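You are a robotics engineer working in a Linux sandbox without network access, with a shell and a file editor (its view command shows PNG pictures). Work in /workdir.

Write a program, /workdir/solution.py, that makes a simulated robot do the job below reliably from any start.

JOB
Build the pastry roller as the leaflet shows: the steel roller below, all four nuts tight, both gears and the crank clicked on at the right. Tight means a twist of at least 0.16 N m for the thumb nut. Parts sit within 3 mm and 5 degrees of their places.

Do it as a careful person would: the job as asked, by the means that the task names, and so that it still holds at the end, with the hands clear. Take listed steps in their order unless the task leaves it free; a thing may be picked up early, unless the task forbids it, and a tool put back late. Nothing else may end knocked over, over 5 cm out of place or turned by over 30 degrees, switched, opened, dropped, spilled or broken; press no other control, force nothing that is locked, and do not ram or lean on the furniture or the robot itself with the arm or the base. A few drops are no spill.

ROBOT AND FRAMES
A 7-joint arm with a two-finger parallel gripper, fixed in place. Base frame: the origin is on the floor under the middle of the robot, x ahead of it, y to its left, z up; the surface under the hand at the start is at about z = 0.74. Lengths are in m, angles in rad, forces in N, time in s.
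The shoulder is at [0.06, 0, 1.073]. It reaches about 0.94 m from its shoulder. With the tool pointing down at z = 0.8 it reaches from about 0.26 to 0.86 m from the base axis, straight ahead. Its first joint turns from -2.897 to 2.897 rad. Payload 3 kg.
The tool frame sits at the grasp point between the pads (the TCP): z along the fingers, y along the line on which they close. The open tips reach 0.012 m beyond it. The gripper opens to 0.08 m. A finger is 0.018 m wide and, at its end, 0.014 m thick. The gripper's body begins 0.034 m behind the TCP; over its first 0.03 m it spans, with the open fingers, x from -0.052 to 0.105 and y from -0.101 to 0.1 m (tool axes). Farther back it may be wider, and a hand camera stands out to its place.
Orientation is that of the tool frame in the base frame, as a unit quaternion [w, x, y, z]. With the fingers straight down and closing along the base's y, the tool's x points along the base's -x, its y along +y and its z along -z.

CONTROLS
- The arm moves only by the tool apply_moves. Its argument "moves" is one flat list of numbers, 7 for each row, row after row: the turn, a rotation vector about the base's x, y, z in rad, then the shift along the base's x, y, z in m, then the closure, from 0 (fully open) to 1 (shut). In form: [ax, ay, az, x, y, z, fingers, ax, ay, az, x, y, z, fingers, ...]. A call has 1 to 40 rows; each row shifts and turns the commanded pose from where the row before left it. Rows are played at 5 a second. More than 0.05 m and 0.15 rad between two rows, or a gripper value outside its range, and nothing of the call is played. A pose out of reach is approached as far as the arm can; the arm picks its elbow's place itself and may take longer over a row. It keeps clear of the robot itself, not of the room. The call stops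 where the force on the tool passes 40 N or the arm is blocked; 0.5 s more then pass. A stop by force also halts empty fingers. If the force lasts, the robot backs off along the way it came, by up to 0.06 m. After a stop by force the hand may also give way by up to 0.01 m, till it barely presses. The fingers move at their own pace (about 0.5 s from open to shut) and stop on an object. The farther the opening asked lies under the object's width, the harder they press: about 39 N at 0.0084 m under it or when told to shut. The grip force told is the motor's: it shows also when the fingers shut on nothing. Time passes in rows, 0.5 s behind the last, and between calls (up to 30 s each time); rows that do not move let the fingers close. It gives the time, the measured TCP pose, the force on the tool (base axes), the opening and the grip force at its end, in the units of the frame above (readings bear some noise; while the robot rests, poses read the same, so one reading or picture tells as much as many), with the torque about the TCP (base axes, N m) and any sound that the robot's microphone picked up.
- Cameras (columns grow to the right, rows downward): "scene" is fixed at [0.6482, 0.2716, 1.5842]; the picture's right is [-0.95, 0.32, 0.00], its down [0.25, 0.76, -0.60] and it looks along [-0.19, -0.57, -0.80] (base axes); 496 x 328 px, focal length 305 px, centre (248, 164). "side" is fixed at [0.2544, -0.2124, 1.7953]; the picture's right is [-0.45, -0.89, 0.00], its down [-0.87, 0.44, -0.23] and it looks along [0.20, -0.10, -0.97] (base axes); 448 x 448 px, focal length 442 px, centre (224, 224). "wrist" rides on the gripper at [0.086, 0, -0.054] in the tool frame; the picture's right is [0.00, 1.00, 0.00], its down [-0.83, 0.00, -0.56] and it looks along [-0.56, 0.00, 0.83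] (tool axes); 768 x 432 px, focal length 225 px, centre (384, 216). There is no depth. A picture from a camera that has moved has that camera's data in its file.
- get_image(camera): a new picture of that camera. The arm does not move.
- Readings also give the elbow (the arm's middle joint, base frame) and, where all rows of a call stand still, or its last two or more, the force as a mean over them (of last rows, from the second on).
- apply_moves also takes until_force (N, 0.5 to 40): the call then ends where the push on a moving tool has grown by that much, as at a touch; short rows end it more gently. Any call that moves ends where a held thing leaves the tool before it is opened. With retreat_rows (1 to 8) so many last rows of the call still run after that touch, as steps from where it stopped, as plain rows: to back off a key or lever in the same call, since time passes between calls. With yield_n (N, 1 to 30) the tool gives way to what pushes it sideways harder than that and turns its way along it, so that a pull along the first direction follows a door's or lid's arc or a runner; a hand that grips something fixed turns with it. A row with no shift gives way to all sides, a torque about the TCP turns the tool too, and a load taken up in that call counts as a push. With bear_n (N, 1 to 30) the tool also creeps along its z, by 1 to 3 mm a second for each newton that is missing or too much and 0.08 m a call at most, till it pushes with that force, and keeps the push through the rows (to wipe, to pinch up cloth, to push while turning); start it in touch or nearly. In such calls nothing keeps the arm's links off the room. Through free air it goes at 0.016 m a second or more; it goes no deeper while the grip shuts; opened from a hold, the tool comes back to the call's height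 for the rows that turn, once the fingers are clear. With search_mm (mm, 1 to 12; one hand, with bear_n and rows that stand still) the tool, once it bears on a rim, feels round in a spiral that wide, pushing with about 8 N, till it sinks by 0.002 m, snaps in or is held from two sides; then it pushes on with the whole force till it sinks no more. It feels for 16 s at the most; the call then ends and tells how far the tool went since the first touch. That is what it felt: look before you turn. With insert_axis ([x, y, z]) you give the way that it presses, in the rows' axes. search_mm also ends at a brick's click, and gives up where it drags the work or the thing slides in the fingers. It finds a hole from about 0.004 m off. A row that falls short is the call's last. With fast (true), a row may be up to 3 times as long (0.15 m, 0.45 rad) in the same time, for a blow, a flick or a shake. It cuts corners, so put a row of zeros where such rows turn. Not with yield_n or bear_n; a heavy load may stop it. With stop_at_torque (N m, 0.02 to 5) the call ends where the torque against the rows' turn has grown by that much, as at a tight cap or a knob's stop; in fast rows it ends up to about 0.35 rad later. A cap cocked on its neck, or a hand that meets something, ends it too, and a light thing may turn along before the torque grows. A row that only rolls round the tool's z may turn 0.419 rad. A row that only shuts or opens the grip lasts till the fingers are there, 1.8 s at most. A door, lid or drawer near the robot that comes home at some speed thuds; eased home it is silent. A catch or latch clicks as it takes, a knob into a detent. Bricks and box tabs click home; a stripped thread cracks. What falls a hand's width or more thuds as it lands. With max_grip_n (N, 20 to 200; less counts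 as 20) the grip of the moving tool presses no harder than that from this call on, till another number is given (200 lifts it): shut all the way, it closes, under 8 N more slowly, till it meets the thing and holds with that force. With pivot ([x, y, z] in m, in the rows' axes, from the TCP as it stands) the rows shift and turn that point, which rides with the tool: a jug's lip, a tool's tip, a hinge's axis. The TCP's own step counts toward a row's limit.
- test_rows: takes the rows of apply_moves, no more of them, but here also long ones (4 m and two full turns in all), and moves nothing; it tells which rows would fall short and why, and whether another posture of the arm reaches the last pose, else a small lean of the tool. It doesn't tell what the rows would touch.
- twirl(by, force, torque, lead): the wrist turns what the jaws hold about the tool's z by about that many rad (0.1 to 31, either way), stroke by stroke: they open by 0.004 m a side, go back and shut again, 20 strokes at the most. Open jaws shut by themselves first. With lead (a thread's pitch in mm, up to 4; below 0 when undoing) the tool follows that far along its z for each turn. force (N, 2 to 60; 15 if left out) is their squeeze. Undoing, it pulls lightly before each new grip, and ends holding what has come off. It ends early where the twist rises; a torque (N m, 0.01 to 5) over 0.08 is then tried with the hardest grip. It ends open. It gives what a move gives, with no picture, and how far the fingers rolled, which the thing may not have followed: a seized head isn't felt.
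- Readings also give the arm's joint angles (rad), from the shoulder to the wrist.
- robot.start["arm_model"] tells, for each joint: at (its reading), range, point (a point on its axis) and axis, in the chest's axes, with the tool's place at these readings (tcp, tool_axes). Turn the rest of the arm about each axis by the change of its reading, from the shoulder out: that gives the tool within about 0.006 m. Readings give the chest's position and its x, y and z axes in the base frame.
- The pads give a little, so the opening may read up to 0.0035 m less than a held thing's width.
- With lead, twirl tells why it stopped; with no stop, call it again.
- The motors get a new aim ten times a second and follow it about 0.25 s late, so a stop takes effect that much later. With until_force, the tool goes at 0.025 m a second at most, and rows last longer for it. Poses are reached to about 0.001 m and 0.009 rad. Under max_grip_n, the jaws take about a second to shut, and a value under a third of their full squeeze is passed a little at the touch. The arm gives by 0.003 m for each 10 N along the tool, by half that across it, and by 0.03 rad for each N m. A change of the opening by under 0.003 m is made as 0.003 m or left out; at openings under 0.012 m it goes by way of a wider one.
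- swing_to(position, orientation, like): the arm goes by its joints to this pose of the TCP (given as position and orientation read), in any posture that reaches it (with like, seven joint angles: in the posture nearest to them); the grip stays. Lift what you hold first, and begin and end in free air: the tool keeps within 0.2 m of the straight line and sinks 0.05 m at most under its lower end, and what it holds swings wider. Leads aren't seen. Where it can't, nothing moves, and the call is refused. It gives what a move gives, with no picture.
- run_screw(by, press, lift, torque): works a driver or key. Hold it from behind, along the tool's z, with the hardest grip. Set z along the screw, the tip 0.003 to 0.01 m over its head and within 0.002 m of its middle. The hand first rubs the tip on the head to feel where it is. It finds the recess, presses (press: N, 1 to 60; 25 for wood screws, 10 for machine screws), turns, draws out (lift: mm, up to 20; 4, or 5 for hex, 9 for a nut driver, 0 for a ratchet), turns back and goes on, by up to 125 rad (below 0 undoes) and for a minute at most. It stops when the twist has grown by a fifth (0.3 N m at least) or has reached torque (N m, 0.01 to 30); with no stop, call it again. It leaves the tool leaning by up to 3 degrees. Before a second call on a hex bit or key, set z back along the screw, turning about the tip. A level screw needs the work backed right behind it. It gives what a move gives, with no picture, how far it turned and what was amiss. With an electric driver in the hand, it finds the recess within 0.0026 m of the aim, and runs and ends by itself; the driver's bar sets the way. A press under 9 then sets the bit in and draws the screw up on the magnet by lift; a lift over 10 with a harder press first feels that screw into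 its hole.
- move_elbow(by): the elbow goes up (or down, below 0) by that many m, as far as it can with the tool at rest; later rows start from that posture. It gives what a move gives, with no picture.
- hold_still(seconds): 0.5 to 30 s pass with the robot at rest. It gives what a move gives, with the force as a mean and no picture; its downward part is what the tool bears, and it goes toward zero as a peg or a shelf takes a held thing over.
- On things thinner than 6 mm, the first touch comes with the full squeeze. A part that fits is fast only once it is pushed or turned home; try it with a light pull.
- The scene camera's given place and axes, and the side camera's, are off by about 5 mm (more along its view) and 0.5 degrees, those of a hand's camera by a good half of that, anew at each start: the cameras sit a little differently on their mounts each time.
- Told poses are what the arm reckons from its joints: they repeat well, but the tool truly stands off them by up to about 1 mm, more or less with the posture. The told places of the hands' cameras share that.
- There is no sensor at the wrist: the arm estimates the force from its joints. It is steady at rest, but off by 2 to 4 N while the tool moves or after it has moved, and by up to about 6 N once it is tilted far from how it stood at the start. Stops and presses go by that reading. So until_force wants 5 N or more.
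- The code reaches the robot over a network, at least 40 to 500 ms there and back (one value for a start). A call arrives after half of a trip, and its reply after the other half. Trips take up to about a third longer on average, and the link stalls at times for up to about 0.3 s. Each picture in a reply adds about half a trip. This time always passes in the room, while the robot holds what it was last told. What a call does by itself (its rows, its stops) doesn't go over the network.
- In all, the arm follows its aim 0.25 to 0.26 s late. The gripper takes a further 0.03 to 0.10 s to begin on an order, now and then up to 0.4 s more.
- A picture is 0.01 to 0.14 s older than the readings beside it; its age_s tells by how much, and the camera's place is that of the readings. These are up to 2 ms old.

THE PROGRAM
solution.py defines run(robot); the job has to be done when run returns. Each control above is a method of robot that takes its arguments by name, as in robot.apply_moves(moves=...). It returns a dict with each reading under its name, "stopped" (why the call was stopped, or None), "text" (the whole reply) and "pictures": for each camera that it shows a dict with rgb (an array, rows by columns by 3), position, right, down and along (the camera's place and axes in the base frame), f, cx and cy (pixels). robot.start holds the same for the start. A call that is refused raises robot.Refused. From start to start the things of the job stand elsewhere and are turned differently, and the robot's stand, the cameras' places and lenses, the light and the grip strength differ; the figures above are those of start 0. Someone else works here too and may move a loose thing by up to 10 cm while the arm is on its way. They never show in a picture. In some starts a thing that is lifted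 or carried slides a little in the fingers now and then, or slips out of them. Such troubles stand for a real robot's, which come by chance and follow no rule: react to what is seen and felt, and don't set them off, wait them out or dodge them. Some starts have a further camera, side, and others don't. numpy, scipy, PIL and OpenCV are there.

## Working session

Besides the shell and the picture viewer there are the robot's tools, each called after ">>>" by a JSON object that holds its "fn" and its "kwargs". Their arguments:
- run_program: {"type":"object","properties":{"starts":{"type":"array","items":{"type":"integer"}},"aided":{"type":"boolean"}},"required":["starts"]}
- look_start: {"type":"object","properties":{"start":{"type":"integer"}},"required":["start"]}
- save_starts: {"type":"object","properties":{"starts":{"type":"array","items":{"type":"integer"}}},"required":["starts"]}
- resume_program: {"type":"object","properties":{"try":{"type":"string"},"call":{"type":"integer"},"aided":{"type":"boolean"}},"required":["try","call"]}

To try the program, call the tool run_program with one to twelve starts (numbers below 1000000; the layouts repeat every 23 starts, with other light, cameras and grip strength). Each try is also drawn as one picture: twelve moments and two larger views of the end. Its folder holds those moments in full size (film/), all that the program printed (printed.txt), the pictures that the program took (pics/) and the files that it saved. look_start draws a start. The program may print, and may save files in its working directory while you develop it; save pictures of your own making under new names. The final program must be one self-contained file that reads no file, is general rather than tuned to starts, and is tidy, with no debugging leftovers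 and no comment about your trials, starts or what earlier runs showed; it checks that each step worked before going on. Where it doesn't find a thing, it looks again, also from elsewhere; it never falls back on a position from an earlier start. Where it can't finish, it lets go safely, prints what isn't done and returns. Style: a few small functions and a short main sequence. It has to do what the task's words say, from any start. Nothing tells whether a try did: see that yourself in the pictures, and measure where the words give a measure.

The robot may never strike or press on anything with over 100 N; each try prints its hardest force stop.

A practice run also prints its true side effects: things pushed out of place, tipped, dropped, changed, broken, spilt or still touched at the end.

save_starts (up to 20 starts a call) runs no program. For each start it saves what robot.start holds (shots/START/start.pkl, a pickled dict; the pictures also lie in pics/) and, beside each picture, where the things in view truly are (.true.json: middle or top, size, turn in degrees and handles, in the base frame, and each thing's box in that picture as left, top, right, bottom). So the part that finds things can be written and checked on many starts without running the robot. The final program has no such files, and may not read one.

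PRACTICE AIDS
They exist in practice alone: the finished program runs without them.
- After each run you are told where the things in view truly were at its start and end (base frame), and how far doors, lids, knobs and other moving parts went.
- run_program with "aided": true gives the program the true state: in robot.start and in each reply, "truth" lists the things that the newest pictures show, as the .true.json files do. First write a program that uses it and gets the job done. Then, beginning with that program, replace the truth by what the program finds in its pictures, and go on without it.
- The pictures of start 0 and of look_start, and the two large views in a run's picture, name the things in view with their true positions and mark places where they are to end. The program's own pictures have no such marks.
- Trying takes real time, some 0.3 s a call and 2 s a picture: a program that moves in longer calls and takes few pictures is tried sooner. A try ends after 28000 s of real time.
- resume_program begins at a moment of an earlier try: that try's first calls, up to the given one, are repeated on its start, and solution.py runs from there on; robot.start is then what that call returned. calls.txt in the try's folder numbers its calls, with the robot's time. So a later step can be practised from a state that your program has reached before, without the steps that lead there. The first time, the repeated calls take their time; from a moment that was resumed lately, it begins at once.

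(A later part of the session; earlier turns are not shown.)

```bash
cd /workdir; cat src/d_arm.py src/e_room.py
```

```text
# ---------------------------------------------------------------- the arm

OPEN = 0.08


class Trouble(Exception):
    """A step did not go as planned."""


class Blocked(Trouble):
    """A move cannot be made, and the arm has not moved."""


class Kinematics:
    """Where the joints put the tool and the links, and which joint angles reach a pose."""

    def __init__(self, start):
        model = start['arm_model']
        chest = pose(np.array(start['chest axes']).T, start['chest position'])
        self.zero, self.limits = np.array(model['at']), np.array(model['range'])
        self.points = carry(chest, np.array(model['point']))
        self.axes = unit(np.array(model['axis']) @ chest[:3, :3].T)
        self.tool = chest @ pose(Rotation.from_matrix(np.array(model['tool_axes']).T).as_matrix(), model['tcp'])
        self.shoulder = self.points[1]

    def forward(self, joints):
        """The tool's pose, and a point on each joint's axis with the axis."""
        spins = Rotation.from_rotvec(self.axes * (joints - self.zero)[:, None]).as_matrix()
        moved, points, axes = np.eye(4), [], []
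        for spin, point, axis in zip(spins, self.points, self.axes):
            points.append(carry(moved, point))
            axes.append(moved[:3, :3] @ axis)
            moved = moved @ pose(spin, point - spin @ point)
        return moved @ self.tool, np.array(points), np.array(axes)

    def solve(self, goal, joints, elbow=None):
        """Joint angles near the given ones that reach the goal clear of their limits, or None."""
        low, high = self.limits[:, 0] + 0.12, self.limits[:, 1] - 0.12
        low[3] = 0.62
        for count in range(40):
            tool, points, axes = self.forward(joints)
            error = twist(tool, goal)
            if (count > 2 or elbow is None) and np.abs(error).max() < 5e-4:
                return joints
            jacobian = np.c_[axes, np.cross(axes, tool[:3, 3] - points)].T
            solver = jacobian.T @ np.linalg.inv(jacobian @ jacobian.T + 1e-4 * np.eye(6))
            ease = (0.5 * (elbow - joints[2]) if count < 8 and elbow is not None else 0) * np.eye(7)[2]
            step = solver @ (error - jacobian @ ease) + ease
            joints = np.clip(joints + step * min(1, 0.6 / np.abs(step).max()), low, high)
        return None

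    def within_reach(self, goals):
        """A quick test of poses by the distance of the wrist from the shoulder."""
        offset = goals[..., :3, 3] - 0.207 * goals[..., :3, 2] - self.shoulder
        along = (offset * goals[..., :3, 2]).sum(-1)
        return np.hypot(np.sqrt(np.abs((offset ** 2).sum(-1) - along ** 2)) - 0.088, along) < 0.717

    def posture(self, goal, elbow=0):
        """The joint angles for a pose with the elbow up, and swung aside by an angle, or None."""
        offset = goal[:3, 3] - 0.2 * goal[:3, 2] - self.shoulder
        if not self.within_reach(goal):
            return None
        joints = np.array([np.arctan2(offset[1], offset[0]) - 0.8 * elbow, 0.4, elbow, 1.8, 0, 1.0, 0])
        rolls = np.linspace(*self.limits[6], 9)[1:-1]
        seeds = sorted((np.r_[joints[:6], roll] for roll in rolls), key=lambda q: apart(self.forward(q)[0], goal)[1])
        return self.solve(goal, seeds[0], elbow)


class Arm:
    """Moves the tool through poses, and keeps the newest readings."""

    def __init__(self, robot):
        self.robot, self.model, self.opening, self.snaps = robot, Kinematics(robot.start), OPEN, 0
        self.read(robot.start)
        self.aim = self.tool

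    def read(self, reply):
        self.reply, self.width = reply, reply['width']
        self.tool = pose(Rotation.from_quat(np.roll(reply['orientation'], -1)).as_matrix(), reply['position'])
        self.joints = np.array(reply['joint angles'])
        self.snaps += any(word in str(reply.get('heard')) for word in ('snap', 'click'))
        return reply['stopped'] or ('the arm touched something' if 'leant on' in reply['text'] else None)

    def call(self, control, **arguments):
        try:
            return self.read(getattr(self.robot, control)(**arguments))
        except self.robot.Refused as refusal:
            raise Blocked(f'{control} was refused: {refusal}') from refusal

    def act(self, control, **arguments):
        """Runs a control after which the commanded pose is the one reached; tells why it stopped, or None."""
        stopped = self.call(control, **arguments)
        self.aim = self.tool
        return stopped

    def move(self, *goals, pace=0.04, rest=0, **options):
        """Goes straight from goal to goal; tells why it was stopped, or None."""
        rows, closure = [], 1 - self.opening / OPEN
        for goal in goals:
            step = twist(self.aim, goal)
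            count = int(max(np.linalg.norm(step[:3]) / 0.14, np.linalg.norm(step[3:]) / pace)) + 1
            rows += [[*(step / count), closure]] * count
            self.aim = goal
        rows += [[0] * 6 + [closure]] * rest
        for first in range(0, len(rows), 40):
            stopped = self.call('apply_moves', moves=np.ravel(rows[first:first + 40]).tolist(), **options)
            if stopped or 'bear_n' in options:
                self.aim = self.tool
                return stopped
        if apart(self.aim, self.tool)[0] > 12 * MM:
            self.aim = self.tool
            return 'fell short'
        return None

    def swing(self, end):
        """Goes straight from the present joint angles to others; tells why it was stopped, or None."""
        for joints in np.linspace(self.joints, end, int(np.abs(end - self.joints)[:4].max() / 0.9) + 2)[1:]:
            goal = self.model.forward(joints)[0]
            stopped = self.act('swing_to', position=goal[:3, 3].tolist(), like=joints.tolist(),
                               orientation=np.roll(Rotation.from_matrix(goal[:3, :3]).as_quat(), 1).tolist())
            if stopped:
                return stopped
        return None

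    def steer(self, goal, **options):
        """Goes to a pose near by, allowing for how far the tool stood off its aim."""
        lag = self.aim[:3, 3] - self.tool[:3, 3]
        return self.move(shift(lag * (np.linalg.norm(lag) < 3.5 * MM)) @ goal, **options)

    def jaws(self, *openings):
        """Takes the fingers through the openings, one to a row."""
        openings = np.clip([*openings, openings[-1]], 0, OPEN)
        self.opening = openings[-1]
        if self.call('apply_moves', moves=np.c_[np.zeros((len(openings), 6)), 1 - openings / OPEN].ravel().tolist()):
            self.aim = self.tool


# ---------------------------------------------------------------- moving about the room

@functools.lru_cache
def hand(width_mm):
    return Shape([box(38, 204, (-82, -34.5)), box(64, 204, (-105, -82)), box((-52.5, -19), 31, (-82, -45)),
                  box((78, 105.5), 26, (-80, -50)), box((19, 78), 14, (-96, -70)), rod(2, (-280, -105), 104),
                  box(60, 180, (-160, -105)), *fingers(width_mm * MM)])


FOREARM = Shape([rod(1, (-56, 130), 104), box(84, (15, 128), (-200, 0)), rod(2, (-400, -160), 120)])
SLANTS = [Z] + [Z + slant * turn(Z, heading)[:3, 0] for slant in (0.3, 0.9) for heading in range(0, 360, 45)]


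class Room:
    """The arm among the things that are known, and the thing that it holds."""

    def __init__(self, robot):
        self.robot, self.arm = robot, Arm(robot)
        self.things, self.base, self.table, self.lens = [], None, 0.74, np.eye(4)
        self.held, self.in_hand, self.grip, self.origin = None, np.eye(4), 0.0, None
        self.lost, self.built, self.ground = {}, [], np.zeros((0, 3))

    def look(self):
        view = View(self.robot.get_image(camera='wrist')['pictures']['wrist'], self.arm.width, self.lens)
        self.arm.tool = view.tool
        if self.held:
            self.held.frame = view.tool @ self.in_hand
        return view

    def others(self, *spared):
        return [thing for thing in self.things if thing not in spared and thing is not self.held]

    def loose(self, *kinds):
        return [thing for thing in self.others() if thing.kind in (kinds or KIT) and not thing.seat]

    def seated(self, seat):
        return next((thing for thing in self.things if thing.seat is seat), None)

    def lacks(self, kind):
        return sum(entry.kind is kind for entry in self.things + self.built) < KIT[kind]

    def forget(self, thing):
        """Gives up the belief in a thing's place, and notes where to look for it first."""
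        self.things.remove(thing)
        self.lost[thing.kind] = thing.heart

    def merge(self, thing):
        """Counts a part that is home as a piece of the base from now on."""
        self.things.remove(thing)
        self.built.append(thing.seat)
        self.base.kind = with_part(self.base.kind, thing.seat)

    def move_base(self, frame):
        change = frame @ inverse(self.base.frame)
        for thing in self.things:
            if thing.seat or thing is self.base:
                thing.frame = change @ thing.frame

    def on_table(self, point):
        return np.r_[point[:2], self.table]

    def cloud(self, *spared):
        return np.vstack([np.zeros((1, 3))] + [thing.skin for thing in self.others(*spared)])

    def clearance(self, tool, width, cloud):
        """How far the hand stays from the points and from the table."""
        shape = hand(round(width / MM))
        return min(shape.gap(carry(inverse(tool), cloud)), carry(tool, shape.edges[:, :3])[:, 2].min() - self.table + MM)

    def link_clearance(self, joints, cloud):
        """How far the forearm stays from the points and from the table."""
        _, points, axes = self.arm.model.forward(joints)
        frame = pose(np.array([np.cross(axes[5], axes[4]), axes[5], axes[4]]).T, points[5])
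        return min(FOREARM.gap(carry(inverse(frame), cloud)), carry(frame, FOREARM.corners)[:, 2].min() - self.table)

    def posture(self, first, last, cloud):
        """Joint angles for one pose from which the arm gets on to another with its forearm clear, or None."""
        for elbow in (0, 0.5, -0.5):
            joints = self.arm.model.posture(first, elbow)
            onward = None if joints is None else self.arm.model.solve(last, joints)
            if onward is None:
                return None
            if min(self.link_clearance(joints, cloud), self.link_clearance(onward, cloud)) > 8 * MM:
                return joints
        return None

    def path_clearance(self, joints, cloud):
        """How far the hand, the links and the held thing stay from everything."""
        tool = self.arm.model.forward(joints)[0]
        gaps = [self.clearance(tool, max(self.arm.width, self.arm.opening), cloud), self.link_clearance(joints, cloud)]
        if self.held:
            load = Thing(self.held.kind, tool @ self.in_hand)
            return np.array(gaps + [min(load.gap(cloud), load.skin[:, 2].min() - self.table)])
        return np.array(gaps)

    def climb(self, joints, height, cloud):
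        """The joint angles at the top of a straight and clear way up to a height, or None."""
        tool, least = self.arm.model.forward(joints)[0], np.minimum(self.path_clearance(joints, cloud) - MM, 2 * MM)
        for slant in SLANTS:
            top = joints
            for rise in np.arange(0, height - tool[2, 3], 0.012) + 0.012:
                top = self.arm.model.solve(shift(rise * slant) @ tool, top)
                if top is None or (self.path_clearance(top, cloud) < least).any():
                    break
            else:
                return top
        return None

    def route(self, end, lowest, cloud):
        """The lowest way to a posture that keeps clear: the joint angles at both ends of its level part."""
        for spare in (20 * MM, 8 * MM):
            for height in self.table + np.arange(lowest, 0.47, 0.036):
                tops = [self.climb(joints, height, cloud) for joints in (self.arm.joints, end)]
                if any(top is None for top in tops):
                    break
                path = np.linspace(*tops, int(np.abs(tops[1] - tops[0]).max() / 0.03) + 2)
                if all(self.path_clearance(joints, cloud).min() > spare for joints in path):
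                    return tops
        raise Blocked('there is no free way')

    def travel(self, goal, onward=None, lowest=0.1):
        """Goes to a pose through free air, in a posture that suits the pose that comes after it."""
        arm, cloud = self.arm, self.cloud()
        end = self.posture(goal, goal if onward is None else onward, cloud)
        if end is None:
            raise Blocked('a pose is out of reach')
        up, over = self.route(end, lowest, cloud)
        self.expect_free(arm.move(arm.model.forward(up)[0]))
        self.expect_free(arm.swing(over))
        self.expect_free(arm.move(goal))

    def expect_held(self):
        """Notices when the held thing has left the fingers."""
        if self.held and (self.arm.width < 0.5 * self.grip or 'left the tool' in str(self.arm.reply['stopped'])):
            thing, self.held = self.held, None
            thing.frame = self.arm.tool @ self.in_hand
            self.forget(thing)
            raise Trouble(f'the {thing.kind.name} slipped out')

    def expect_free(self, stopped):
        self.expect_held()
        if stopped:
            raise Trouble(f'the arm was stopped: {stopped}')
```

```bash
cd /workdir; cat src/e_search.py src/f_plan.py; cat dev/full.py dev/r_all.py dev/r_res.py dev/res.sh dev/look.py dev/mk.sh dev/ed.py
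```

```text
# ---------------------------------------------------------------- searching

def look_at(room, point, swing=0, pitch=75, distance=0.3):
    """A picture of a point, from as steep and as near as the arm can get safely, or None."""
    offset, cloud = point - room.arm.model.shoulder, room.cloud()
    for flatter, farther in sorted(itertools.product(range(0, 49, 8), (0, 0.04, 0.08, 0.14)),
                                   key=lambda pair: pair[0] + 300 * pair[1]):
        sight = turn(Z, np.degrees(np.arctan2(offset[1], offset[0])) + swing) @ turn(Y, pitch - flatter)
        tool = shift(point) @ sight @ pose(np.array([Y, Z, X]).T) @ shift(-(distance + farther) * Z) @ inverse(MOUNT)
        joints = room.posture(tool, tool, cloud) if tool[2, 3] > room.table + 0.15 else None
        if joints is not None and room.path_clearance(joints, cloud).min() > 25 * MM:
            try:
                room.travel(tool, lowest=0.15)
            except Blocked:
                continue
            return room.look()
    return None


def looks(room, point, angles, distance):
    views = [look_at(room, point, swing, pitch, distance) for swing, pitch in angles]
    return [view for view in views if view]


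def ring_round(room, middle, radius):
    """Points on the table round a middle that are in reach and not behind the leaflet, in one sweep."""
    count, shoulder = int(radius * 20) + 1, room.on_table(room.arm.model.shoulder)
    outward = unit(middle - shoulder)
    points = [middle + radius * carry(turn(Z, 360 * (i + 0.5) / count), outward) for i in range(count)]
    leaflets = [inverse(thing.frame) for thing in room.things if thing.kind is LEAFLET]
    return [point for point in points if 0.3 < np.linalg.norm(point - shoulder) < 0.98
            and all(carry(leaflet, point)[1] < 0.05 for leaflet in leaflets)]


def vacant(room, thing):
    """Whether no known thing takes up the room of this one."""
    return all(np.linalg.norm(other.heart - thing.heart) > 12 * MM and other.gap(thing.skin) > -4 * MM
               for other in room.others(thing) if other.kind not in STANDS.values())


def examine(room, kind, point, heights, radius):
    """Looks at a place from near by and from three sides, for a part in any posture; tells if it was found."""
    views = looks(room, point, ((-50, 75), (0, 70), (50, 75)), 0.22 + radius / 2)
    places = [(view, room.on_table(point) + height * Z, radius) for view in views for height in heights]
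    for merit, thing in candidates(kind, kind.postures, places, views, room.others(), ANYWHERE):
        if merit > FAIR and vacant(room, thing):
            room.things.append(thing)
            thing.fresh = True
            return True
    return False


def identify(room, kinds, places, views, thorough):
    """Takes note of the missing things that the pictures show; if thorough, also examines doubtful ones."""
    found = [entry for kind in kinds if room.lacks(kind)
             for entry in candidates(kind, kind.postures if thorough else kind.rests, places, views, room.others(),
                                     ANYWHERE if thorough else ON_TABLE)]
    examined = []
    for merit, thing in sorted(found, key=score, reverse=True):
        if merit > DOUBTFUL and room.lacks(thing.kind) and vacant(room, thing):
            tried = [point for kind, point in examined if kind is thing.kind]
            if merit > SURE and not thorough:
                room.things.append(thing)
            elif thorough and len(tried) < 4 and all(np.linalg.norm(thing.heart - point) > 0.04 for point in tried):
                examined.append((thing.kind, thing.heart))
                examine(room, thing.kind, thing.heart, [0], 0.05)


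def search(room, kinds, middle, radii, swing=0, places=()):
    """Looks for missing things in widening rings round a point; tells whether it has them all."""
    places = list(places)
    for radius in radii:
        points = ring_round(room, room.on_table(middle), radius)
        views = [look_at(room, point, swing, distance=0.3 + 0.1 * radius) for point in points]
        places += [(view, point, 0.22) for view, point in zip(views, points) if view]
        identify(room, kinds, places, [place[0] for place in places], thorough=False)
        if not any(map(room.lacks, kinds)):
            return True
    identify(room, [kind for kind in kinds if kind.holds], places, [place[0] for place in places], thorough=True)
    return not any(map(room.lacks, kinds))


def find_near(room, kind):
    """Looks for a part round the place where it was lost, on the table and on the base."""
    point = room.lost.pop(kind)
    over_base = np.linalg.norm((point - room.base.heart)[:2]) < 0.2
    if not examine(room, kind, room.on_table(point) + 0.05 * over_base * Z, [0, 0.012], 0.16) and over_base:
        examine(room, kind, room.base.heart + 0.1 * Z, np.arange(0.05, 0.18, 0.018), 0.13)


def find(room, kind):
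    """Finds one more part of a kind: all over the table, then from other sides."""
    count = len(room.loose(kind))
    for swing in (0, 60, -60):
        search(room, [kind], room.base.heart, (0.14, 0.33, 0.55), swing)
        if len(room.loose(kind)) > count:
            return
    raise Trouble(f'the {kind.name} is not to be seen')


def spot_base(room, fixed):
    """A first idea of the base, from the fixed cameras or else from a sweep of the hand's."""
    shoulder = room.on_table(room.arm.model.shoulder)
    points = [shoulder + carry(turn(Z, angle), 0.55 * X) for angle in (0, 40, 80, 120, -40, -80, -120)]
    sweep = ((look_at(room, point, pitch=60, distance=0.48), point, 0.4) for point in points)
    for view, middle, radius in itertools.chain([(view, shoulder, 0.9) for view in fixed], sweep):
        found = view and candidates(BASE, BASE.rests, [(view, middle, radius)], [view], [])
        if found and found[0][0] > FAIR:
            yield found[0][1]


def calibrate(room, guess):
    """Finds the base and the true mounting of the hand's camera together; gives the pictures, if they agree."""
    room.things, room.lens = [guess], np.eye(4)
    views = looks(room, guess.heart + 0.05 * Z, ((-70, 60), (-30, 80), (0, 56), (30, 80), (70, 60)), 0.29)
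    for _, base in candidates(BASE, BASE.rests, [(view, room.on_table(guess.heart), 0.13) for view in views[1:3]],
                              views, [])[:1]:
        if len(views) > 2 and fit(base, views, (0.1, 0.1, 10, 10, 10, 0.3), lens_slack=MOUNTING) > FAIR:
            room.things, room.base, room.lens = [base], base, inverse(views[0].told) @ views[0].camera
            return views
    return []


def find_leaflet(room, fixed):
    """The leaflet stands near the base and is in the way of the hand."""
    middle = room.on_table(room.base.heart)
    for view in fixed:
        fit(room.base, [view], (0,) * 6, lens_slack=(0.5, 0.5, 0.5, 5, 5, 8))
    views = fixed[:1] + looks(room, middle + 0.2 * Z, ((-30, 35), (30, 35)), 0.3)
    found = candidates(LEAFLET, LEAFLET.rests, [(view, middle, 0.45) for view in views], views, [room.base])
    room.things += [thing for merit, thing in found[:1] if merit > DOUBTFUL]


def survey(room):
    """Finds the base, the leaflet and the parts of the kit."""
    pictures = room.robot.start['pictures']
    fixed = [View(pictures[name], 0, np.eye(4)) for name in ('scene', 'side') if name in pictures]
    room.arm.move(shift(max(room.table + 0.36 - room.arm.aim[2, 3], 0) * Z) @ room.arm.aim)
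    views = next(filter(None, (calibrate(room, guess) for guess in spot_base(room, fixed))), None)
    if not views:
        raise Trouble('the base is not to be seen')
    find_leaflet(room, fixed)
    middle = room.on_table(room.base.heart)
    search(room, list(KIT), middle, (0.33, 0.55), places=[(view, middle, 0.26) for view in views])
    room.ground = room.cloud()[1:] * (1, 1, 0)
    room.ground = room.ground[room.cloud()[1:, 2] < room.table + 0.03]
    for thing in room.loose(*STANDS, FEED):
        level = np.array([unit(thing.frame[:3, 0] * (1, 1, 0)), unit(np.cross(Z, thing.frame[:3, 0])), Z]).T
        stand = STANDS.get(thing.kind, HOLDER)
        raised = thing.skin[:, 2].min() > room.table + 4 * MM
        if raised and (stand is not HOLDER or room.lacks(HOLDER)):
            room.things.append(Thing(stand, pose(level, room.on_table(thing.frame[:3, 3]))))


# ---------------------------------------------------------------- choosing a hold

PLAY, MARGIN, HOVER = 10 * MM, 2 * MM, 28 * MM
Goal = collections.namedtuple('Goal', 'frames way lead slide margin seat', defaults=(-Z, 40 * MM, 0, MARGIN, None))
Stance = collections.namedtuple('Stance', 'cost tool opening short', defaults=(None, None, 0))
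Plan = collections.namedtuple('Plan', 'cost thing goal hold pick place', defaults=(None,) * 5)

# The hand may meet a light part askew, since the pads square it up as they shut: turn, cost, wider opening.
SQUARE = [(np.eye(4), 0, 0)]
SKEWS = SQUARE + [(at(z=-0.3 * abs(bank)) @ turn(X, bank) @ turn(Z, yaw), 1 + (abs(bank) + abs(yaw)) / 20,
                   (0.1 * abs(bank) + 0.4 * abs(yaw)) * MM)
                  for bank in (0, -10, 10, -18, 18) for yaw in (0, -20, 20, -35, 35) if bank or yaw]


def goal_at(room, seat):
    frames = room.base.frame @ seat.frame @ max(seat.kind.twins, seat.kind.fits, key=len)
    return Goal(frames, room.base.frame[:3, :3] @ seat.way, seat.entry + HOVER, seat.slide, seat=seat)


def possible(room, tools):
    """Which tool poses come from above, stay over the table and lie within reach."""
    lowest = (tools[..., 2, :3] @ hand(26).corners.T).min(-1) + tools[..., 2, 3]
    return (tools[..., 2, 2] < -0.24) & (lowest > room.table) & room.arm.model.within_reach(tools)


def stances(room, frames, hold, skews=SQUARE):
    """The ways to put the hand on a part in any of some poses, the most upright first."""
    turns, costs, wider = (np.array(column) for column in zip(*skews))
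    tools = (frames @ hold.frame)[:, None] @ turns
    lean, bank = np.degrees(np.arccos(np.clip(-tools[..., 2, 2], -1, 1))), np.degrees(np.abs(tools[..., 2, 1]))
    costs = costs + lean / 45 + bank / 15
    found = [Stance(costs[i, j], tools[i, j], min(hold.width + PLAY + wider[j], OPEN))
             for i, j in np.argwhere(possible(room, tools))]
    return sorted(found, key=score)


def pick_stances(room, thing, hold):
    found = stances(room, thing.frame @ thing.kind.twins, hold, SKEWS if thing.kind.light else SQUARE)
    tried = [sum(np.allclose(stance.tool, miss, atol=0.02) for miss in thing.misses) for stance in found]
    return sorted([stance._replace(cost=stance.cost + 2 * count) for stance, count in zip(found, tried)], key=score)


def strain(room, poses, opening, cloud, margin=MARGIN):
    """How hard it is to take the open hand through the poses, or infinity."""
    gap = 1.0
    for tool in poses:
        gap = min(gap, room.clearance(tool, opening, cloud))
        if gap < margin:
            return np.inf
    model, joints = room.arm.model, room.posture(poses[-1], poses[0], cloud)
    if joints is None:
        return np.inf
    spare = np.minimum(joints - model.limits[:, 0], model.limits[:, 1] - joints)
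    cramp = np.maximum(np.array([0.3, 0.3, 0.3, 0.9, 0.3, 0.3, 0.6]) - spare, 0).sum()
    return 0.5 * max(0, 1 - gap / (8 * MM)) + 2 * cramp + 0.03 * abs(joints[6] - model.limits[6].mean())


def judge_pick(room, stance, everything, rest):
    lifts = [at(z=up) @ stance.tool for up in (20, 45)]
    cost = strain(room, [stance.tool @ at(z=-back) for back in (0, 15, 30, 50)], stance.opening, everything)
    if cost < np.inf and min(room.clearance(tool, stance.opening, rest) for tool in lifts) < MARGIN:
        cost = np.inf
    return stance._replace(cost=stance.cost + cost)


def judge_place(room, stance, goal, rest):
    """Finds how far along the way in the hand can bring the part."""
    for short in np.linspace(0, goal.slide, int(goal.slide / (3 * MM)) + 1):
        if room.clearance(shift(-short * goal.way) @ stance.tool, stance.opening, rest) >= goal.margin:
            poses = [shift(-back * goal.way) @ stance.tool for back in np.linspace(short, goal.lead, 8)]
            needs_push = short > 0 and goal.seat.kind in CLICKING
            cost = strain(room, poses, stance.opening, rest, goal.margin) + short / 0.06 + 2.5 * needs_push
            return stance._replace(cost=stance.cost + cost, short=short)
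    return Stance(np.inf)


def best_stance(options, judge, limit=np.inf):
    best = Stance(np.inf)
    for stance in options:
        if stance.cost < min(best.cost, limit):
            best = min(best, judge(stance), key=score)
    return best


def best_pick(room, thing, hold, everything, rest, limit=np.inf):
    return best_stance(pick_stances(room, thing, hold), lambda stance: judge_pick(room, stance, everything, rest), limit)


def best_place(room, hold, goal, rest):
    return best_stance(stances(room, goal.frames, hold), lambda stance: judge_place(room, stance, goal, rest))


def plan_hold(room, thing, goal, holds=None):
    """The best hold that serves both where the thing lies and at the goal, or None."""
    kind, everything, rest = thing.kind, room.cloud(), room.cloud(thing)
    options = []
    for hold in holds or kind.holds:
        places = stances(room, goal.frames, hold)
        picks = places and pick_stances(room, thing, hold)
        if picks:
            options.append((hold.cost + picks[0].cost + places[0].cost, hold))
    best = Plan(np.inf)
    for bound, hold in sorted(options, key=score):
        if bound < best.cost - 0.3:
            place = best_place(room, hold, goal, rest)
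            cost = hold.cost + place.cost
            if cost < best.cost:
                pick = best_pick(room, thing, hold, everything, rest, best.cost - cost)
                best = min(best, Plan(cost + pick.cost, thing, goal, hold, pick, place), key=score)
    return best if best.hold else None


def free_holds(room, thing, *ignored):
    """The numbers of the holds that the hand can take on a thing where it lies, one by one."""
    everything, rest = room.cloud(*ignored), room.cloud(thing, *ignored)
    return (i for i, hold in enumerate(thing.kind.holds) if best_pick(room, thing, hold, everything, rest).cost < np.inf)


def graspable(room, thing, *ignored):
    return next(free_holds(room, thing, *ignored), None) is not None


def free_spots(room, thing):
    """Bare places among the parts of the kit, so surely on the table, the roomiest and handiest first."""
    spots = room.on_table(room.base.heart) + disc(0.55, 0.03)
    outline = cv2.convexHull(np.float32(room.ground[:, :2]))
    inside = np.array([cv2.pointPolygonTest(outline, tuple(spot[:2]), True) for spot in spots])
    spots = spots[inside > 0.04]
    roomy = np.minimum(cdist(spots[:, :2], room.cloud(thing)[::2, :2]).min(1), 0.14)
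    merit = roomy - 0.3 * np.maximum(np.abs(np.linalg.norm(spots[:, :2], axis=1) - 0.58) - 0.08, 0)
    chosen = []
    for spot in spots[np.argsort(-merit)]:
        if len(chosen) < 3 and all(np.linalg.norm(spot - other) > 0.07 for other in chosen):
            chosen.append(spot)
    return chosen


def resting_places(room, thing):
    """Poses in which a thing can be put down for the time being: a free stand first, then the bare table."""
    kind, rest = thing.kind, room.cloud(thing)
    stands = [stand.frame @ kind.rests[0] for stand in room.things if stand.kind is STANDS.get(kind) is RACK]
    bare = [shift(spot) @ turn(Z, heading) @ lie
            for spot in free_spots(room, thing) for lie in kind.lies for heading in range(0, 360, 30)]
    return ([frame for frame in stands if Thing(kind, frame).gap(rest) > MM and apart(frame, thing.frame)[0] > 0.03]
            + [frame for frame in bare if Thing(kind, frame).gap(rest) > 10 * MM])


def plan_detour(room, thing, goal):
    """A move to a resting place from which the thing needs fewer new holds to get to the goal, or None."""
    kind, rest, frames = thing.kind, room.cloud(thing), resting_places(room, thing)
    grips = np.array([hold.frame for hold in kind.holds])
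    usable = [set(np.flatnonzero(possible(room, (frame @ kind.twins)[:, None] @ grips).any(0))) for frame in frames]
    wanted = {i for i, hold in enumerate(kind.holds) if best_place(room, hold, goal, rest).cost < np.inf}
    present = set(free_holds(room, thing))
    for _ in range(3):
        onward = [i for i, some in enumerate(usable) if some & wanted]
        merits = {i: min(len(usable[i] & wanted), 8) * min(len(usable[i] & present), 8) for i in onward}
        for i in sorted(filter(merits.get, onward), key=merits.get, reverse=True)[:12]:
            plan = plan_hold(room, thing, Goal(frames[i] @ kind.twins), [kind.holds[j] for j in usable[i] & present])
            if plan:
                return plan
        wanted = wanted.union(*(usable[i] for i in onward))
    return None


def plan_aside(room, thing):
    """A move that takes a thing out of the way, lying as it does if that can be, or None."""
    frames = sorted(resting_places(room, thing), key=lambda frame: round(abs(frame[2, 3] - thing.frame[2, 3]), 2))
    return next(filter(None, (plan_hold(room, thing, Goal(frame @ thing.kind.twins)) for frame in frames[:24])), None)


def plan_foresight(room, seat):
    """A move for a loose part that could no longer be gripped once the seat is filled, or None."""
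    ghost = Thing(seat.kind, room.base.frame @ seat.frame)
    near = [thing for thing in room.loose() if thing.kind not in (seat.kind, HOLDER)
            and cdist(thing.skin[::3], ghost.skin[::3]).min() < 0.13]
    room.things.append(ghost)
    doomed = [thing for thing in near if not graspable(room, thing) and graspable(room, thing, ghost)]
    room.things.remove(ghost)
    return next(filter(None, (plan_aside(room, thing) for thing in doomed)), None)


def plan_clearing(room, thing):
    """A move for the nearest loose part that keeps the hand from a thing, or None."""
    near = sorted([(cdist(other.skin[::3], thing.skin[::3]).min(), other) for other in room.loose()
                   if other is not thing and other.kind.holds], key=score)
    near = [other for distance, other in near if distance < 0.1]
    culprits = [other for other in near if graspable(room, thing, other)] or near
    return next(filter(None, (plan_aside(room, other) for other in culprits)), None)


def plan_step(room, seat):
    """The next move towards filling a seat: the part to its place if that can be, else a preparation."""
    goal, things = goal_at(room, seat), room.loose(seat.kind)
    plan = plan_foresight(room, seat) or min(filter(None, (plan_hold(room, thing, goal) for thing in things)),
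                                             key=score, default=None)
    fallbacks = itertools.chain((plan_detour(room, thing, goal) for thing in things),
                                (plan_clearing(room, thing) for thing in things))
    return plan or next(filter(None, fallbacks), None)
_R={}
def note(*a,view=None,things=None):
    room=_R['room']
    if view is True: view=room.look()
    tag=''
    if view is not None:
        _R['n']=_R.get('n',0)+1; tag=f"[{_R['n']}]"
        _pk.dump(dict(told=view.told,camera=view.camera,focal=view.focal,centre=view.centre,width=room.arm.width,pic=_R['pic'],joints=room.arm.joints,state=pack(room),extra=[(t.kind.name,t.frame) for t in things or []]),open(f"v{_R['n']}.pkl",'wb'))
    with open('log.txt','a') as f: print(f'#{room.robot.n}',*[np.array2string(x,separator=' ',precision=1).replace('  ',' ') if isinstance(x,np.ndarray) else x for x in a],tag,file=f)
def true_err(room,seat):
    T=[t for t in _R.get('truth') or [] if t['name']==seat.kind.name]
    if not T: return None
    d=[carry(inverse(room.base.frame),np.array(t['centre']))-seat.frame[:3,3] for t in T]
    return (min(d,key=np.linalg.norm)*1000).round(1)
def dev_room(robot):
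    rec=Rec(robot); room=Room(rec); _R['room']=room; _R['pic']=0
    gi=rec.get_image
    def get_image(**k):
        r=gi(**k); _R['truth']=r.get('truth'); _R['pic']+=1; return r
    rec.get_image=get_image
    return room
def dev_build(room,first=0,last=99):
    t0=_tm.process_time(); w0=_tm.time()
    try:
        for i,seat in list(enumerate(SEATS))[first:last]:
            _pk.dump(pack(room),open(f'state_{i}_{room.robot.n}.pkl','wb')); note('SEAT',i,seat.kind.name,f'cpu {_tm.process_time()-t0:.0f} wall {_tm.time()-w0:.0f}')
            fill(room,seat)
            note('TRUE',true_err(room,seat))
        room.arm.move(shift(0.1*Z)@room.arm.aim); note('END',view=True); print('done')
    except Trouble as e: print('GAVE UP',e); note('GAVE UP',e)
    finally: _pk.dump(pack(room),open(f'state_end_{room.robot.n}.pkl','wb'))
def run(robot):
    room=dev_room(robot); survey(room); note('missing',[k.name for k in KIT if room.lacks(k)]); dev_build(room)
def run(robot):
    S=_pk.load(open(STATE,'rb')); robot.start={**S['start'],**robot.start}; room=dev_room(robot); unpack(room,S)
    dev_build(room,FIRST,LAST)
# sh dev/res.sh RUN SEAT [LAST] [extra.py]: builds a solution that resumes at a seat; prints the call number
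f=$(ls /workdir/runs/$1/state_$2_*.pkl); echo "STATE='$f'; FIRST=$2; LAST=${3:-99}" > /workdir/tmp/res_cfg.py
sh /workdir/dev/mk.sh dev/full.py tmp/res_cfg.py dev/r_res.py $4; echo $f
exec(open('/workdir/dev/rehearse.py').read().replace("__name__=='__main__'","False"))
def note(*a,**k): print(*a)
def load_v(d,n):
    D=pickle.load(open(f'{d}/v{n}.pkl','rb')); S=D['state']; room=Room(Fake(S['start'])); unpack(room,S)
    fs=sorted(_g.glob(d+'/pics/*wrist.png')); 
    if len(fs)>1 and fs[0].split('/')[-1].startswith('000'): fs=fs[1:]
    v=None
    for f in fs[max(0,D['pic']-3):D['pic']+2]:
        j=json.load(open(f[:-4]+'.json')); j=j.get('camera',j) if isinstance(j.get('camera'),dict) else j
        if np.allclose(j['position'],D['told'][:3,3],atol=1e-7): v=run_view(f,S['lens'],D['width']); v.file=f
    room.arm.tool=room.arm.aim=v.tool; room.arm.width=D['width']; room.arm.joints=D.get('joints',room.arm.model.posture(v.tool))
    return room,v,[Thing(ALLK[k],f) for k,f in D['extra']]
if __name__=='__main__':
    ims=[]
    for a in sys.argv[1:]:
        d,n=a.split(':'); room,v,ex=load_v(_g.glob('/workdir/runs/'+d)[0],n)
        th=ex or ([room.held] if room.held else [])
        ims.append(draw(v,th+[t for t in room.things if t not in th and t.kind is not LEAFLET and not (ex and t.seat and t.kind is ex[0].kind and np.linalg.norm(t.heart-ex[0].heart)<0.05)],zoom=[0] if th else None,size=480))
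    save(ims,cols=min(3,len(ims)))
cd /workdir && python3 dev/build.py dev/rec.py dev/aid.py "$@" && python3 -m py_compile solution.py
def sub(fn,a,b,cnt=1):
    fn='/workdir/'+fn; s=open(fn).read(); assert a in s,(fn,a); open(fn,'w').write(s.replace(a,b) if cnt==0 else s.replace(a,b,cnt))
def between(fn,a,b,new):
    fn='/workdir/'+fn; s=open(fn).read(); i=s.index(a); j=s.index(b,i) if b else len(s); open(fn,'w').write(s[:i]+new+s[j:])
```

```bash
cd /workdir; ls runs/027_start6 runs/027_start6/film; cat runs/027_start6/printed.txt | tail -30; OMP_NUM_THREADS=1 python3 dev/look.py 027_start6:37 027_start6:40 027_start6:43 027_start6:44 027_start6:45 027_start6:46
```

```text
runs/027_start6:
calls.log
calls.txt
film
film.png
log.txt
pics
printed.txt
solution.py
state_15_0.pkl
state_16_111.pkl
state_17_144.pkl
state_end_234.pkl
v1.pkl
v10.pkl
v11.pkl
v12.pkl
v13.pkl
v14.pkl
v15.pkl
v16.pkl
v17.pkl
v18.pkl
v19.pkl
v2.pkl
v20.pkl
v21.pkl
v22.pkl
v23.pkl
v24.pkl
v25.pkl
v26.pkl
v27.pkl
v28.pkl
v29.pkl
v3.pkl
v30.pkl
v31.pkl
v32.pkl
v33.pkl
v34.pkl
v35.pkl
v36.pkl
v37.pkl
v38.pkl
v39.pkl
v4.pkl
v40.pkl
v41.pkl
v42.pkl
v43.pkl
v44.pkl
v45.pkl
v46.pkl
v47.pkl
v48.pkl
v49.pkl
v5.pkl
v50.pkl
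v6.pkl
v7.pkl
v8.pkl
v9.pkl

runs/027_start6/film:
00_1398s.png
01_1398s.png
02_1473s.png
03_1473s.png
04_1552s.png
05_1552s.png
06_1635s.png
07_1635s.png
08_1723s.png
09_1723s.png
10_1745s.png
11_1745s.png
yellow gear: the yellow gear does not go on
crank: the crank is not as it was
crank: the crank is not on its guide
crank: the crank cannot be gripped
GAVE UP the crank cannot be gripped
```

View /workdir/tmp/a.png

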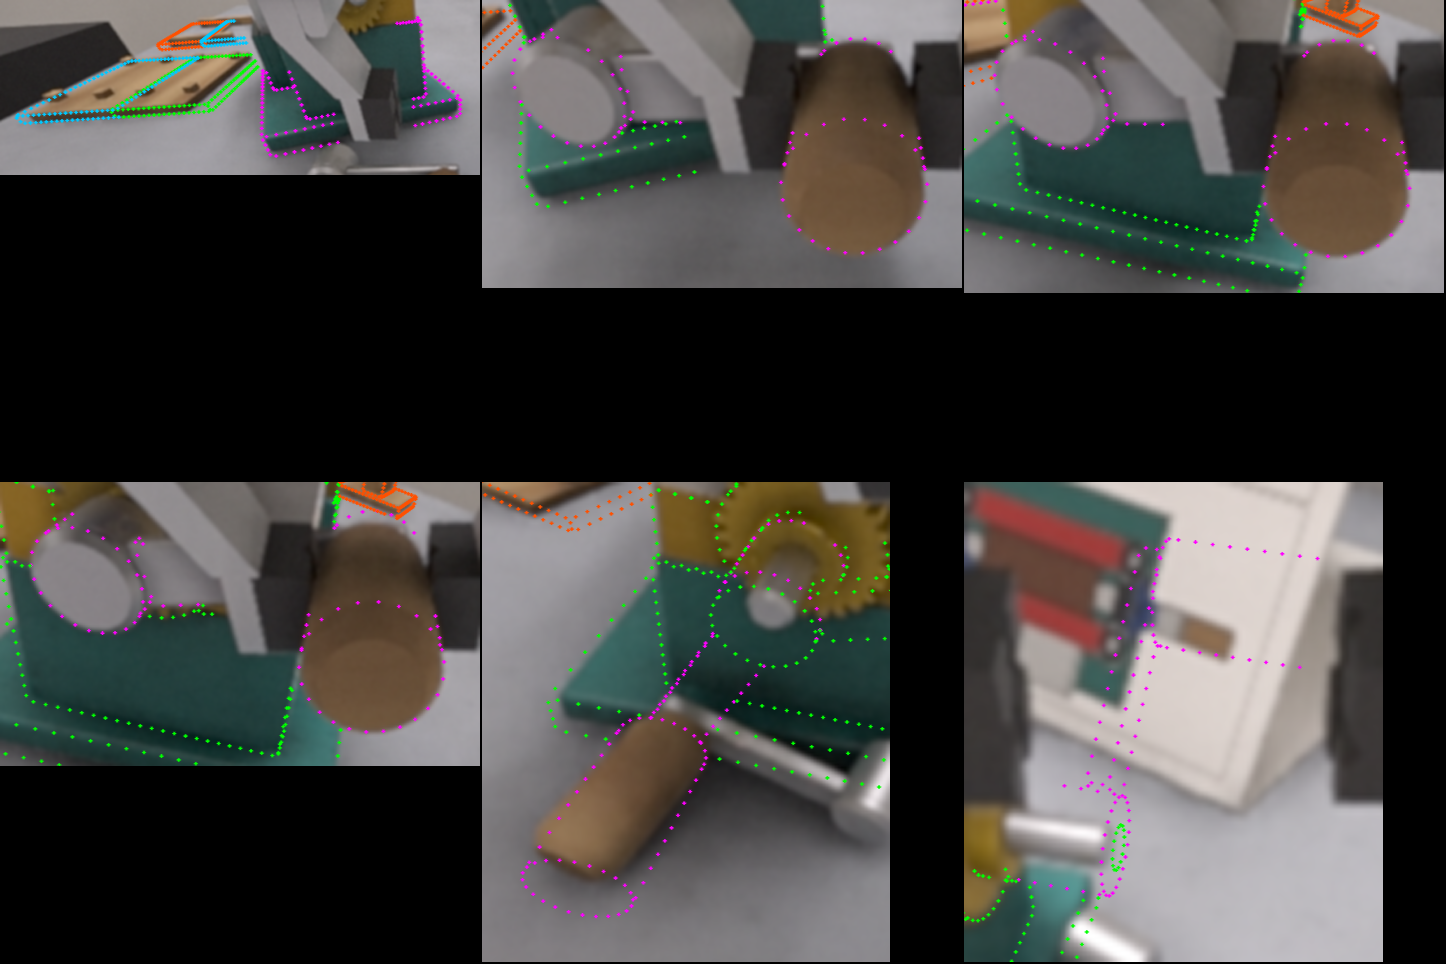

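```bash
cd /workdir; sed -n '186,197p' runs/027_start6/calls.txt | cut -c1-300; grep -n "" runs/027_start6/calls.log | sed -n '186,197p' | cut -c1-500; ls runs/027_start6/pics | tail -40; cat dev/rec.py dev/aid.py
```

```text
186 323.0 s apply_moves
187 323.1 s get_image
188 325.3 s apply_moves
189 327.5 s swing_to
190 328.8 s apply_moves
191 328.9 s get_image
192 330.2 s apply_moves
193 330.4 s get_image
194 331.6 s apply_moves
195 331.7 s get_image
196 333.8 s apply_moves
197 334.0 s get_image
186:#186 get_image {'camera': 'wrist'} | taken
187:#187 apply_moves {'moves': '2 rows'} | t: 1677.0 | position: [0.7361, -0.3675, 0.8454] | orientation: [-0.179, 0.795, -0.579, -0.02] | force: [-0.9, 1.6, -0.1] | torque: [-0.23, -0.08, -0.28] | width: 0.0208 | finger_force: 38.9 | joint angles: [-0.621, 1.018, 0.08, 1.087, 0.333, 1.086, -2.623]
188:#188 get_image {'camera': 'wrist'} | taken
189:#189 apply_moves {'moves': '1 rows'} | t: 1678.3 | position: [0.7336, -0.3579, 0.8454] | orientation: [-0.176, 0.796, -0.579, -0.016] | force: [-0.7, 1.7, -1.4] | torque: [-0.42, -0.09, -0.3] | width: 0.0208 | finger_force: 39.4 | joint angles: [-0.613, 0.976, 0.082, 1.164, 0.337, 1.038, -2.627]
190:#190 get_image {'camera': 'wrist'} | taken
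191:#191 apply_moves {'moves': '6 rows', 'until_force': 12} | t: 1680.6 | position: [0.7265, -0.333, 0.8462] | orientation: [-0.174, 0.798, -0.576, -0.011] | force: [2.1, -7.0, -2.7] | torque: [-0.53, -0.48, 0.11] | width: 0.0208 | finger_force: 38.9 | joint angles: [-0.597, 0.89, 0.093, 1.321, 0.344, 0.953, -2.634]
192:#192 get_image {'camera': 'wrist'} | taken
193:#193 apply_moves {'moves': '3 rows'} | t: 1683.0 | position: [0.7267, -0.3327, 0.8463] | orientation: [-0.173, 0.799, -0.576, -0.01] | force: [-0.7, 2.1, -0.7] | mean force: [-0.78, 1.11, -0.93] | torque: [-0.38, 0.02, -0.3] | width: 0.0322 | finger_force: 0.2 | joint angles: [-0.597, 0.888, 0.093, 1.323, 0.342, 0.949, -2.634]
194:#194 apply_moves {'moves': '4 rows'} | t: 1684.6 | position: [0.716, -0.3435, 0.8917] | orientation: [-0.177, 0.795, -0.579, -0.018] | force: [-1.1, 2.3, -0.9] | torque: [-0.44, -0.02, -0.33] | width: 0.0322 | finger_force: 0.1 | joint angles: [-0.623, 0.815, 0.093, 1.328, 0.339, 1.035, -2.62]
195:#195 get_image {'camera': 'wrist'} | taken
196:#196 apply_moves {'moves': '1 rows'} | t: 1687.3 | position: [0.7157, -0.3446, 0.9275] | orientation: [-0.177, 0.795, -0.58, -0.017] | force: [-0.9, 2.2, -1.7] | torque: [-0.21, 0.01, -0.2] | width: 0.0322 | finger_force: 0.2 | joint angles: [-0.627, 0.768, 0.094, 1.318, 0.33, 1.091, -2.597]
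197:#197 swing_to {'position': [0.649827895867579, -0.25020956903382985, 0.9978309023918049], 'like': [-0.4073278911794829, 0.3435878812822628, 0.010559887465034536, 1.7987583265619602, -0.019829934246023168, 0.9943077878738392, 1.2080862774245373], 'orientation': [0.004878111007031557, 0.7155080513691345, 0.6985695981230391, -0.0049949011164098535]} | t: 1693.3 | position: [0.6497, -0.2506, 0.998] | orientation: [0.005, 0.715, 0.699, -0.004] | force: [1.0, 0.5, -0.7] | torque: [-0.21, 0.15, -0.
773_wrist.json
773_wrist.png
777_wrist.json
777_wrist.png
781_wrist.json
781_wrist.png
785_wrist.json
785_wrist.png
787_wrist.json
787_wrist.png
789_wrist.json
789_wrist.png
791_wrist.json
791_wrist.png
794_wrist.json
794_wrist.png
798_wrist.json
798_wrist.png
802_wrist.json
802_wrist.png
806_wrist.json
806_wrist.png
807_wrist.json
807_wrist.png
808_wrist.json
808_wrist.png
812_wrist.json
812_wrist.png
816_wrist.json
816_wrist.png
821_wrist.json
821_wrist.png
825_wrist.json
825_wrist.png
829_wrist.json
829_wrist.png
833_wrist.json
833_wrist.png
834_wrist.json
834_wrist.png
import pickle as _pk, os as _os, time as _tm
class Rec:
    """dev: records calls"""
    def __init__(s,robot):
        s.r=robot; s.start=robot.start; s.Refused=robot.Refused; s.n=0; s.f=open('calls.log','w'); s.pics=[]; s.last=robot.start
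    def __getattr__(s,name):
        fn=getattr(s.r,name)
        def call(**kw):
            s.n+=1
            try: r=fn(**kw)
            except s.Refused as e:
                s.f.write(f'#{s.n} {name} REFUSED {e}\n'); s.f.flush(); raise
            k={a:(f'{len(b)//7} rows' if a=='moves' else b) for a,b in kw.items()}
            skip=('chest','elbow','joints allow','stops so far')
            s.f.write(f'#{s.n} {name} {k} | '+' | '.join(l for l in r['text'].split('\n') if not l.startswith(skip))+'\n'); s.f.flush()
            if 'position' in r: s.last=r
            return r
        return call
np.set_printoptions(precision=2,suppress=True,linewidth=170)
KINDS={k.name:k for k in (BOTTOM,DOUBLE,COVER,STEEL,WOODEN,YELLOW,BLUE,FEED,BAR,NUT)}; KINDS['roller base']=BASE
def from_truth(t):
    k=KINDS.get(t['name'])
    if k is None: return None
    c=np.array(t['centre']); R=turn(Z,t['yaw'])
    if k is BASE: return Thing(k,shift([c[0],c[1],0.74])@R@at(y=3))
    return Thing(k,shift(c)@R)
def draw(view,things,fn=None,zoom=None,size=700,others=True):
    pts=[]
    for th in things:
        e=view.outline(th,[o for o in things if o is not th] if others else ())
        pts.append(view.project(carry(th.frame,e[:,:3])))
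    allp=np.vstack(pts if zoom is None else [pts[i] for i in zoom])
    if len(allp)==0: allp=np.array([[0,0],view.size])
    lo=np.clip(allp.min(0)-14,0,view.size-40).astype(int); hi=np.clip(allp.max(0)+14,lo+30,view.size).astype(int); k=size/max(hi-lo)
    im=cv2.resize(np.clip(view.image,0,255)[lo[1]:hi[1],lo[0]:hi[0]],None,fx=k,fy=k,interpolation=cv2.INTER_CUBIC)
    im=(255*(np.clip(im,0,255)/255.)**0.75).astype(np.uint8)
    for i,P in enumerate(pts):
        for p in (P-lo+0.5)*k-0.5: cv2.circle(im,tuple(np.round(np.clip(p,-50,2000)*16).astype(int)),20,[(255,0,255),(0,255,0),(255,80,0),(0,200,255)][i%4],-1,cv2.LINE_AA,4)
    im=im[::-1,::-1]
    im=np.pad(im,((0,max(0,size+2-im.shape[0])),(0,max(0,size+2-im.shape[1])),(0,0)))[:size+2,:size+2]
    if fn: cv2.imwrite(fn,im[...,::-1])
    return im
def save(ims,fn='/workdir/tmp/a.png',cols=3):
    ims=list(ims); ims+=[np.zeros_like(ims[0])]*(-len(ims)%cols)
    cv2.imwrite(fn,np.vstack([np.hstack(ims[r:r+cols]) for r in range(0,len(ims),cols)])[...,::-1])
def rel(a,b):
    t=twist(np.eye(4),inverse(a)@b); return np.r_[np.degrees(t[:3]),t[3:]*1000]
ALLK={k.name:k for k in [*KIT,BASE,LEAFLET]}; ALLK.update(rack=RACK,cradle=CRADLE,trestle=TRESTLE)
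def pack(room):
    nm={v:k for k,v in ALLK.items()}; st={k:v for k,v in room.robot.start.items() if k not in('pictures','truth')}
    idx=lambda seat:[i for i,s in enumerate(SEATS) if s is seat]
    return dict(start=st,lens=room.lens,ground=room.ground,things=[(nm.get(t.kind,'base'),t.frame,idx(t.seat),t is room.held) for t in room.things],built=[idx(s)[0] for s in room.built],
                in_hand=room.in_hand,grip=room.grip,opening=room.arm.opening,aim=room.arm.aim,origin=room.origin,lost={nm[k]:v for k,v in room.lost.items()})
def unpack(room,S):
    room.lens,room.ground,room.in_hand,room.grip,room.origin=S['lens'],S['ground'],S['in_hand'],S['grip'],S.get('origin'); room.arm.opening=S['opening']; room.lost={ALLK[k]:v for k,v in S['lost'].items()}
    for n,f,s,h in S['things']:
        t=Thing(ALLK[n],f); t.seat=SEATS[s[0]] if s else None; room.things.append(t)
        if h: room.held=t
        if t.kind is BASE: room.base=t
    if 'built' not in S:
        for t in [t for t in room.things if t.seat]: room.merge(t)
    for i in S.get('built',[]): room.built.append(SEATS[i]); room.base.kind=with_part(room.base.kind,SEATS[i])
```

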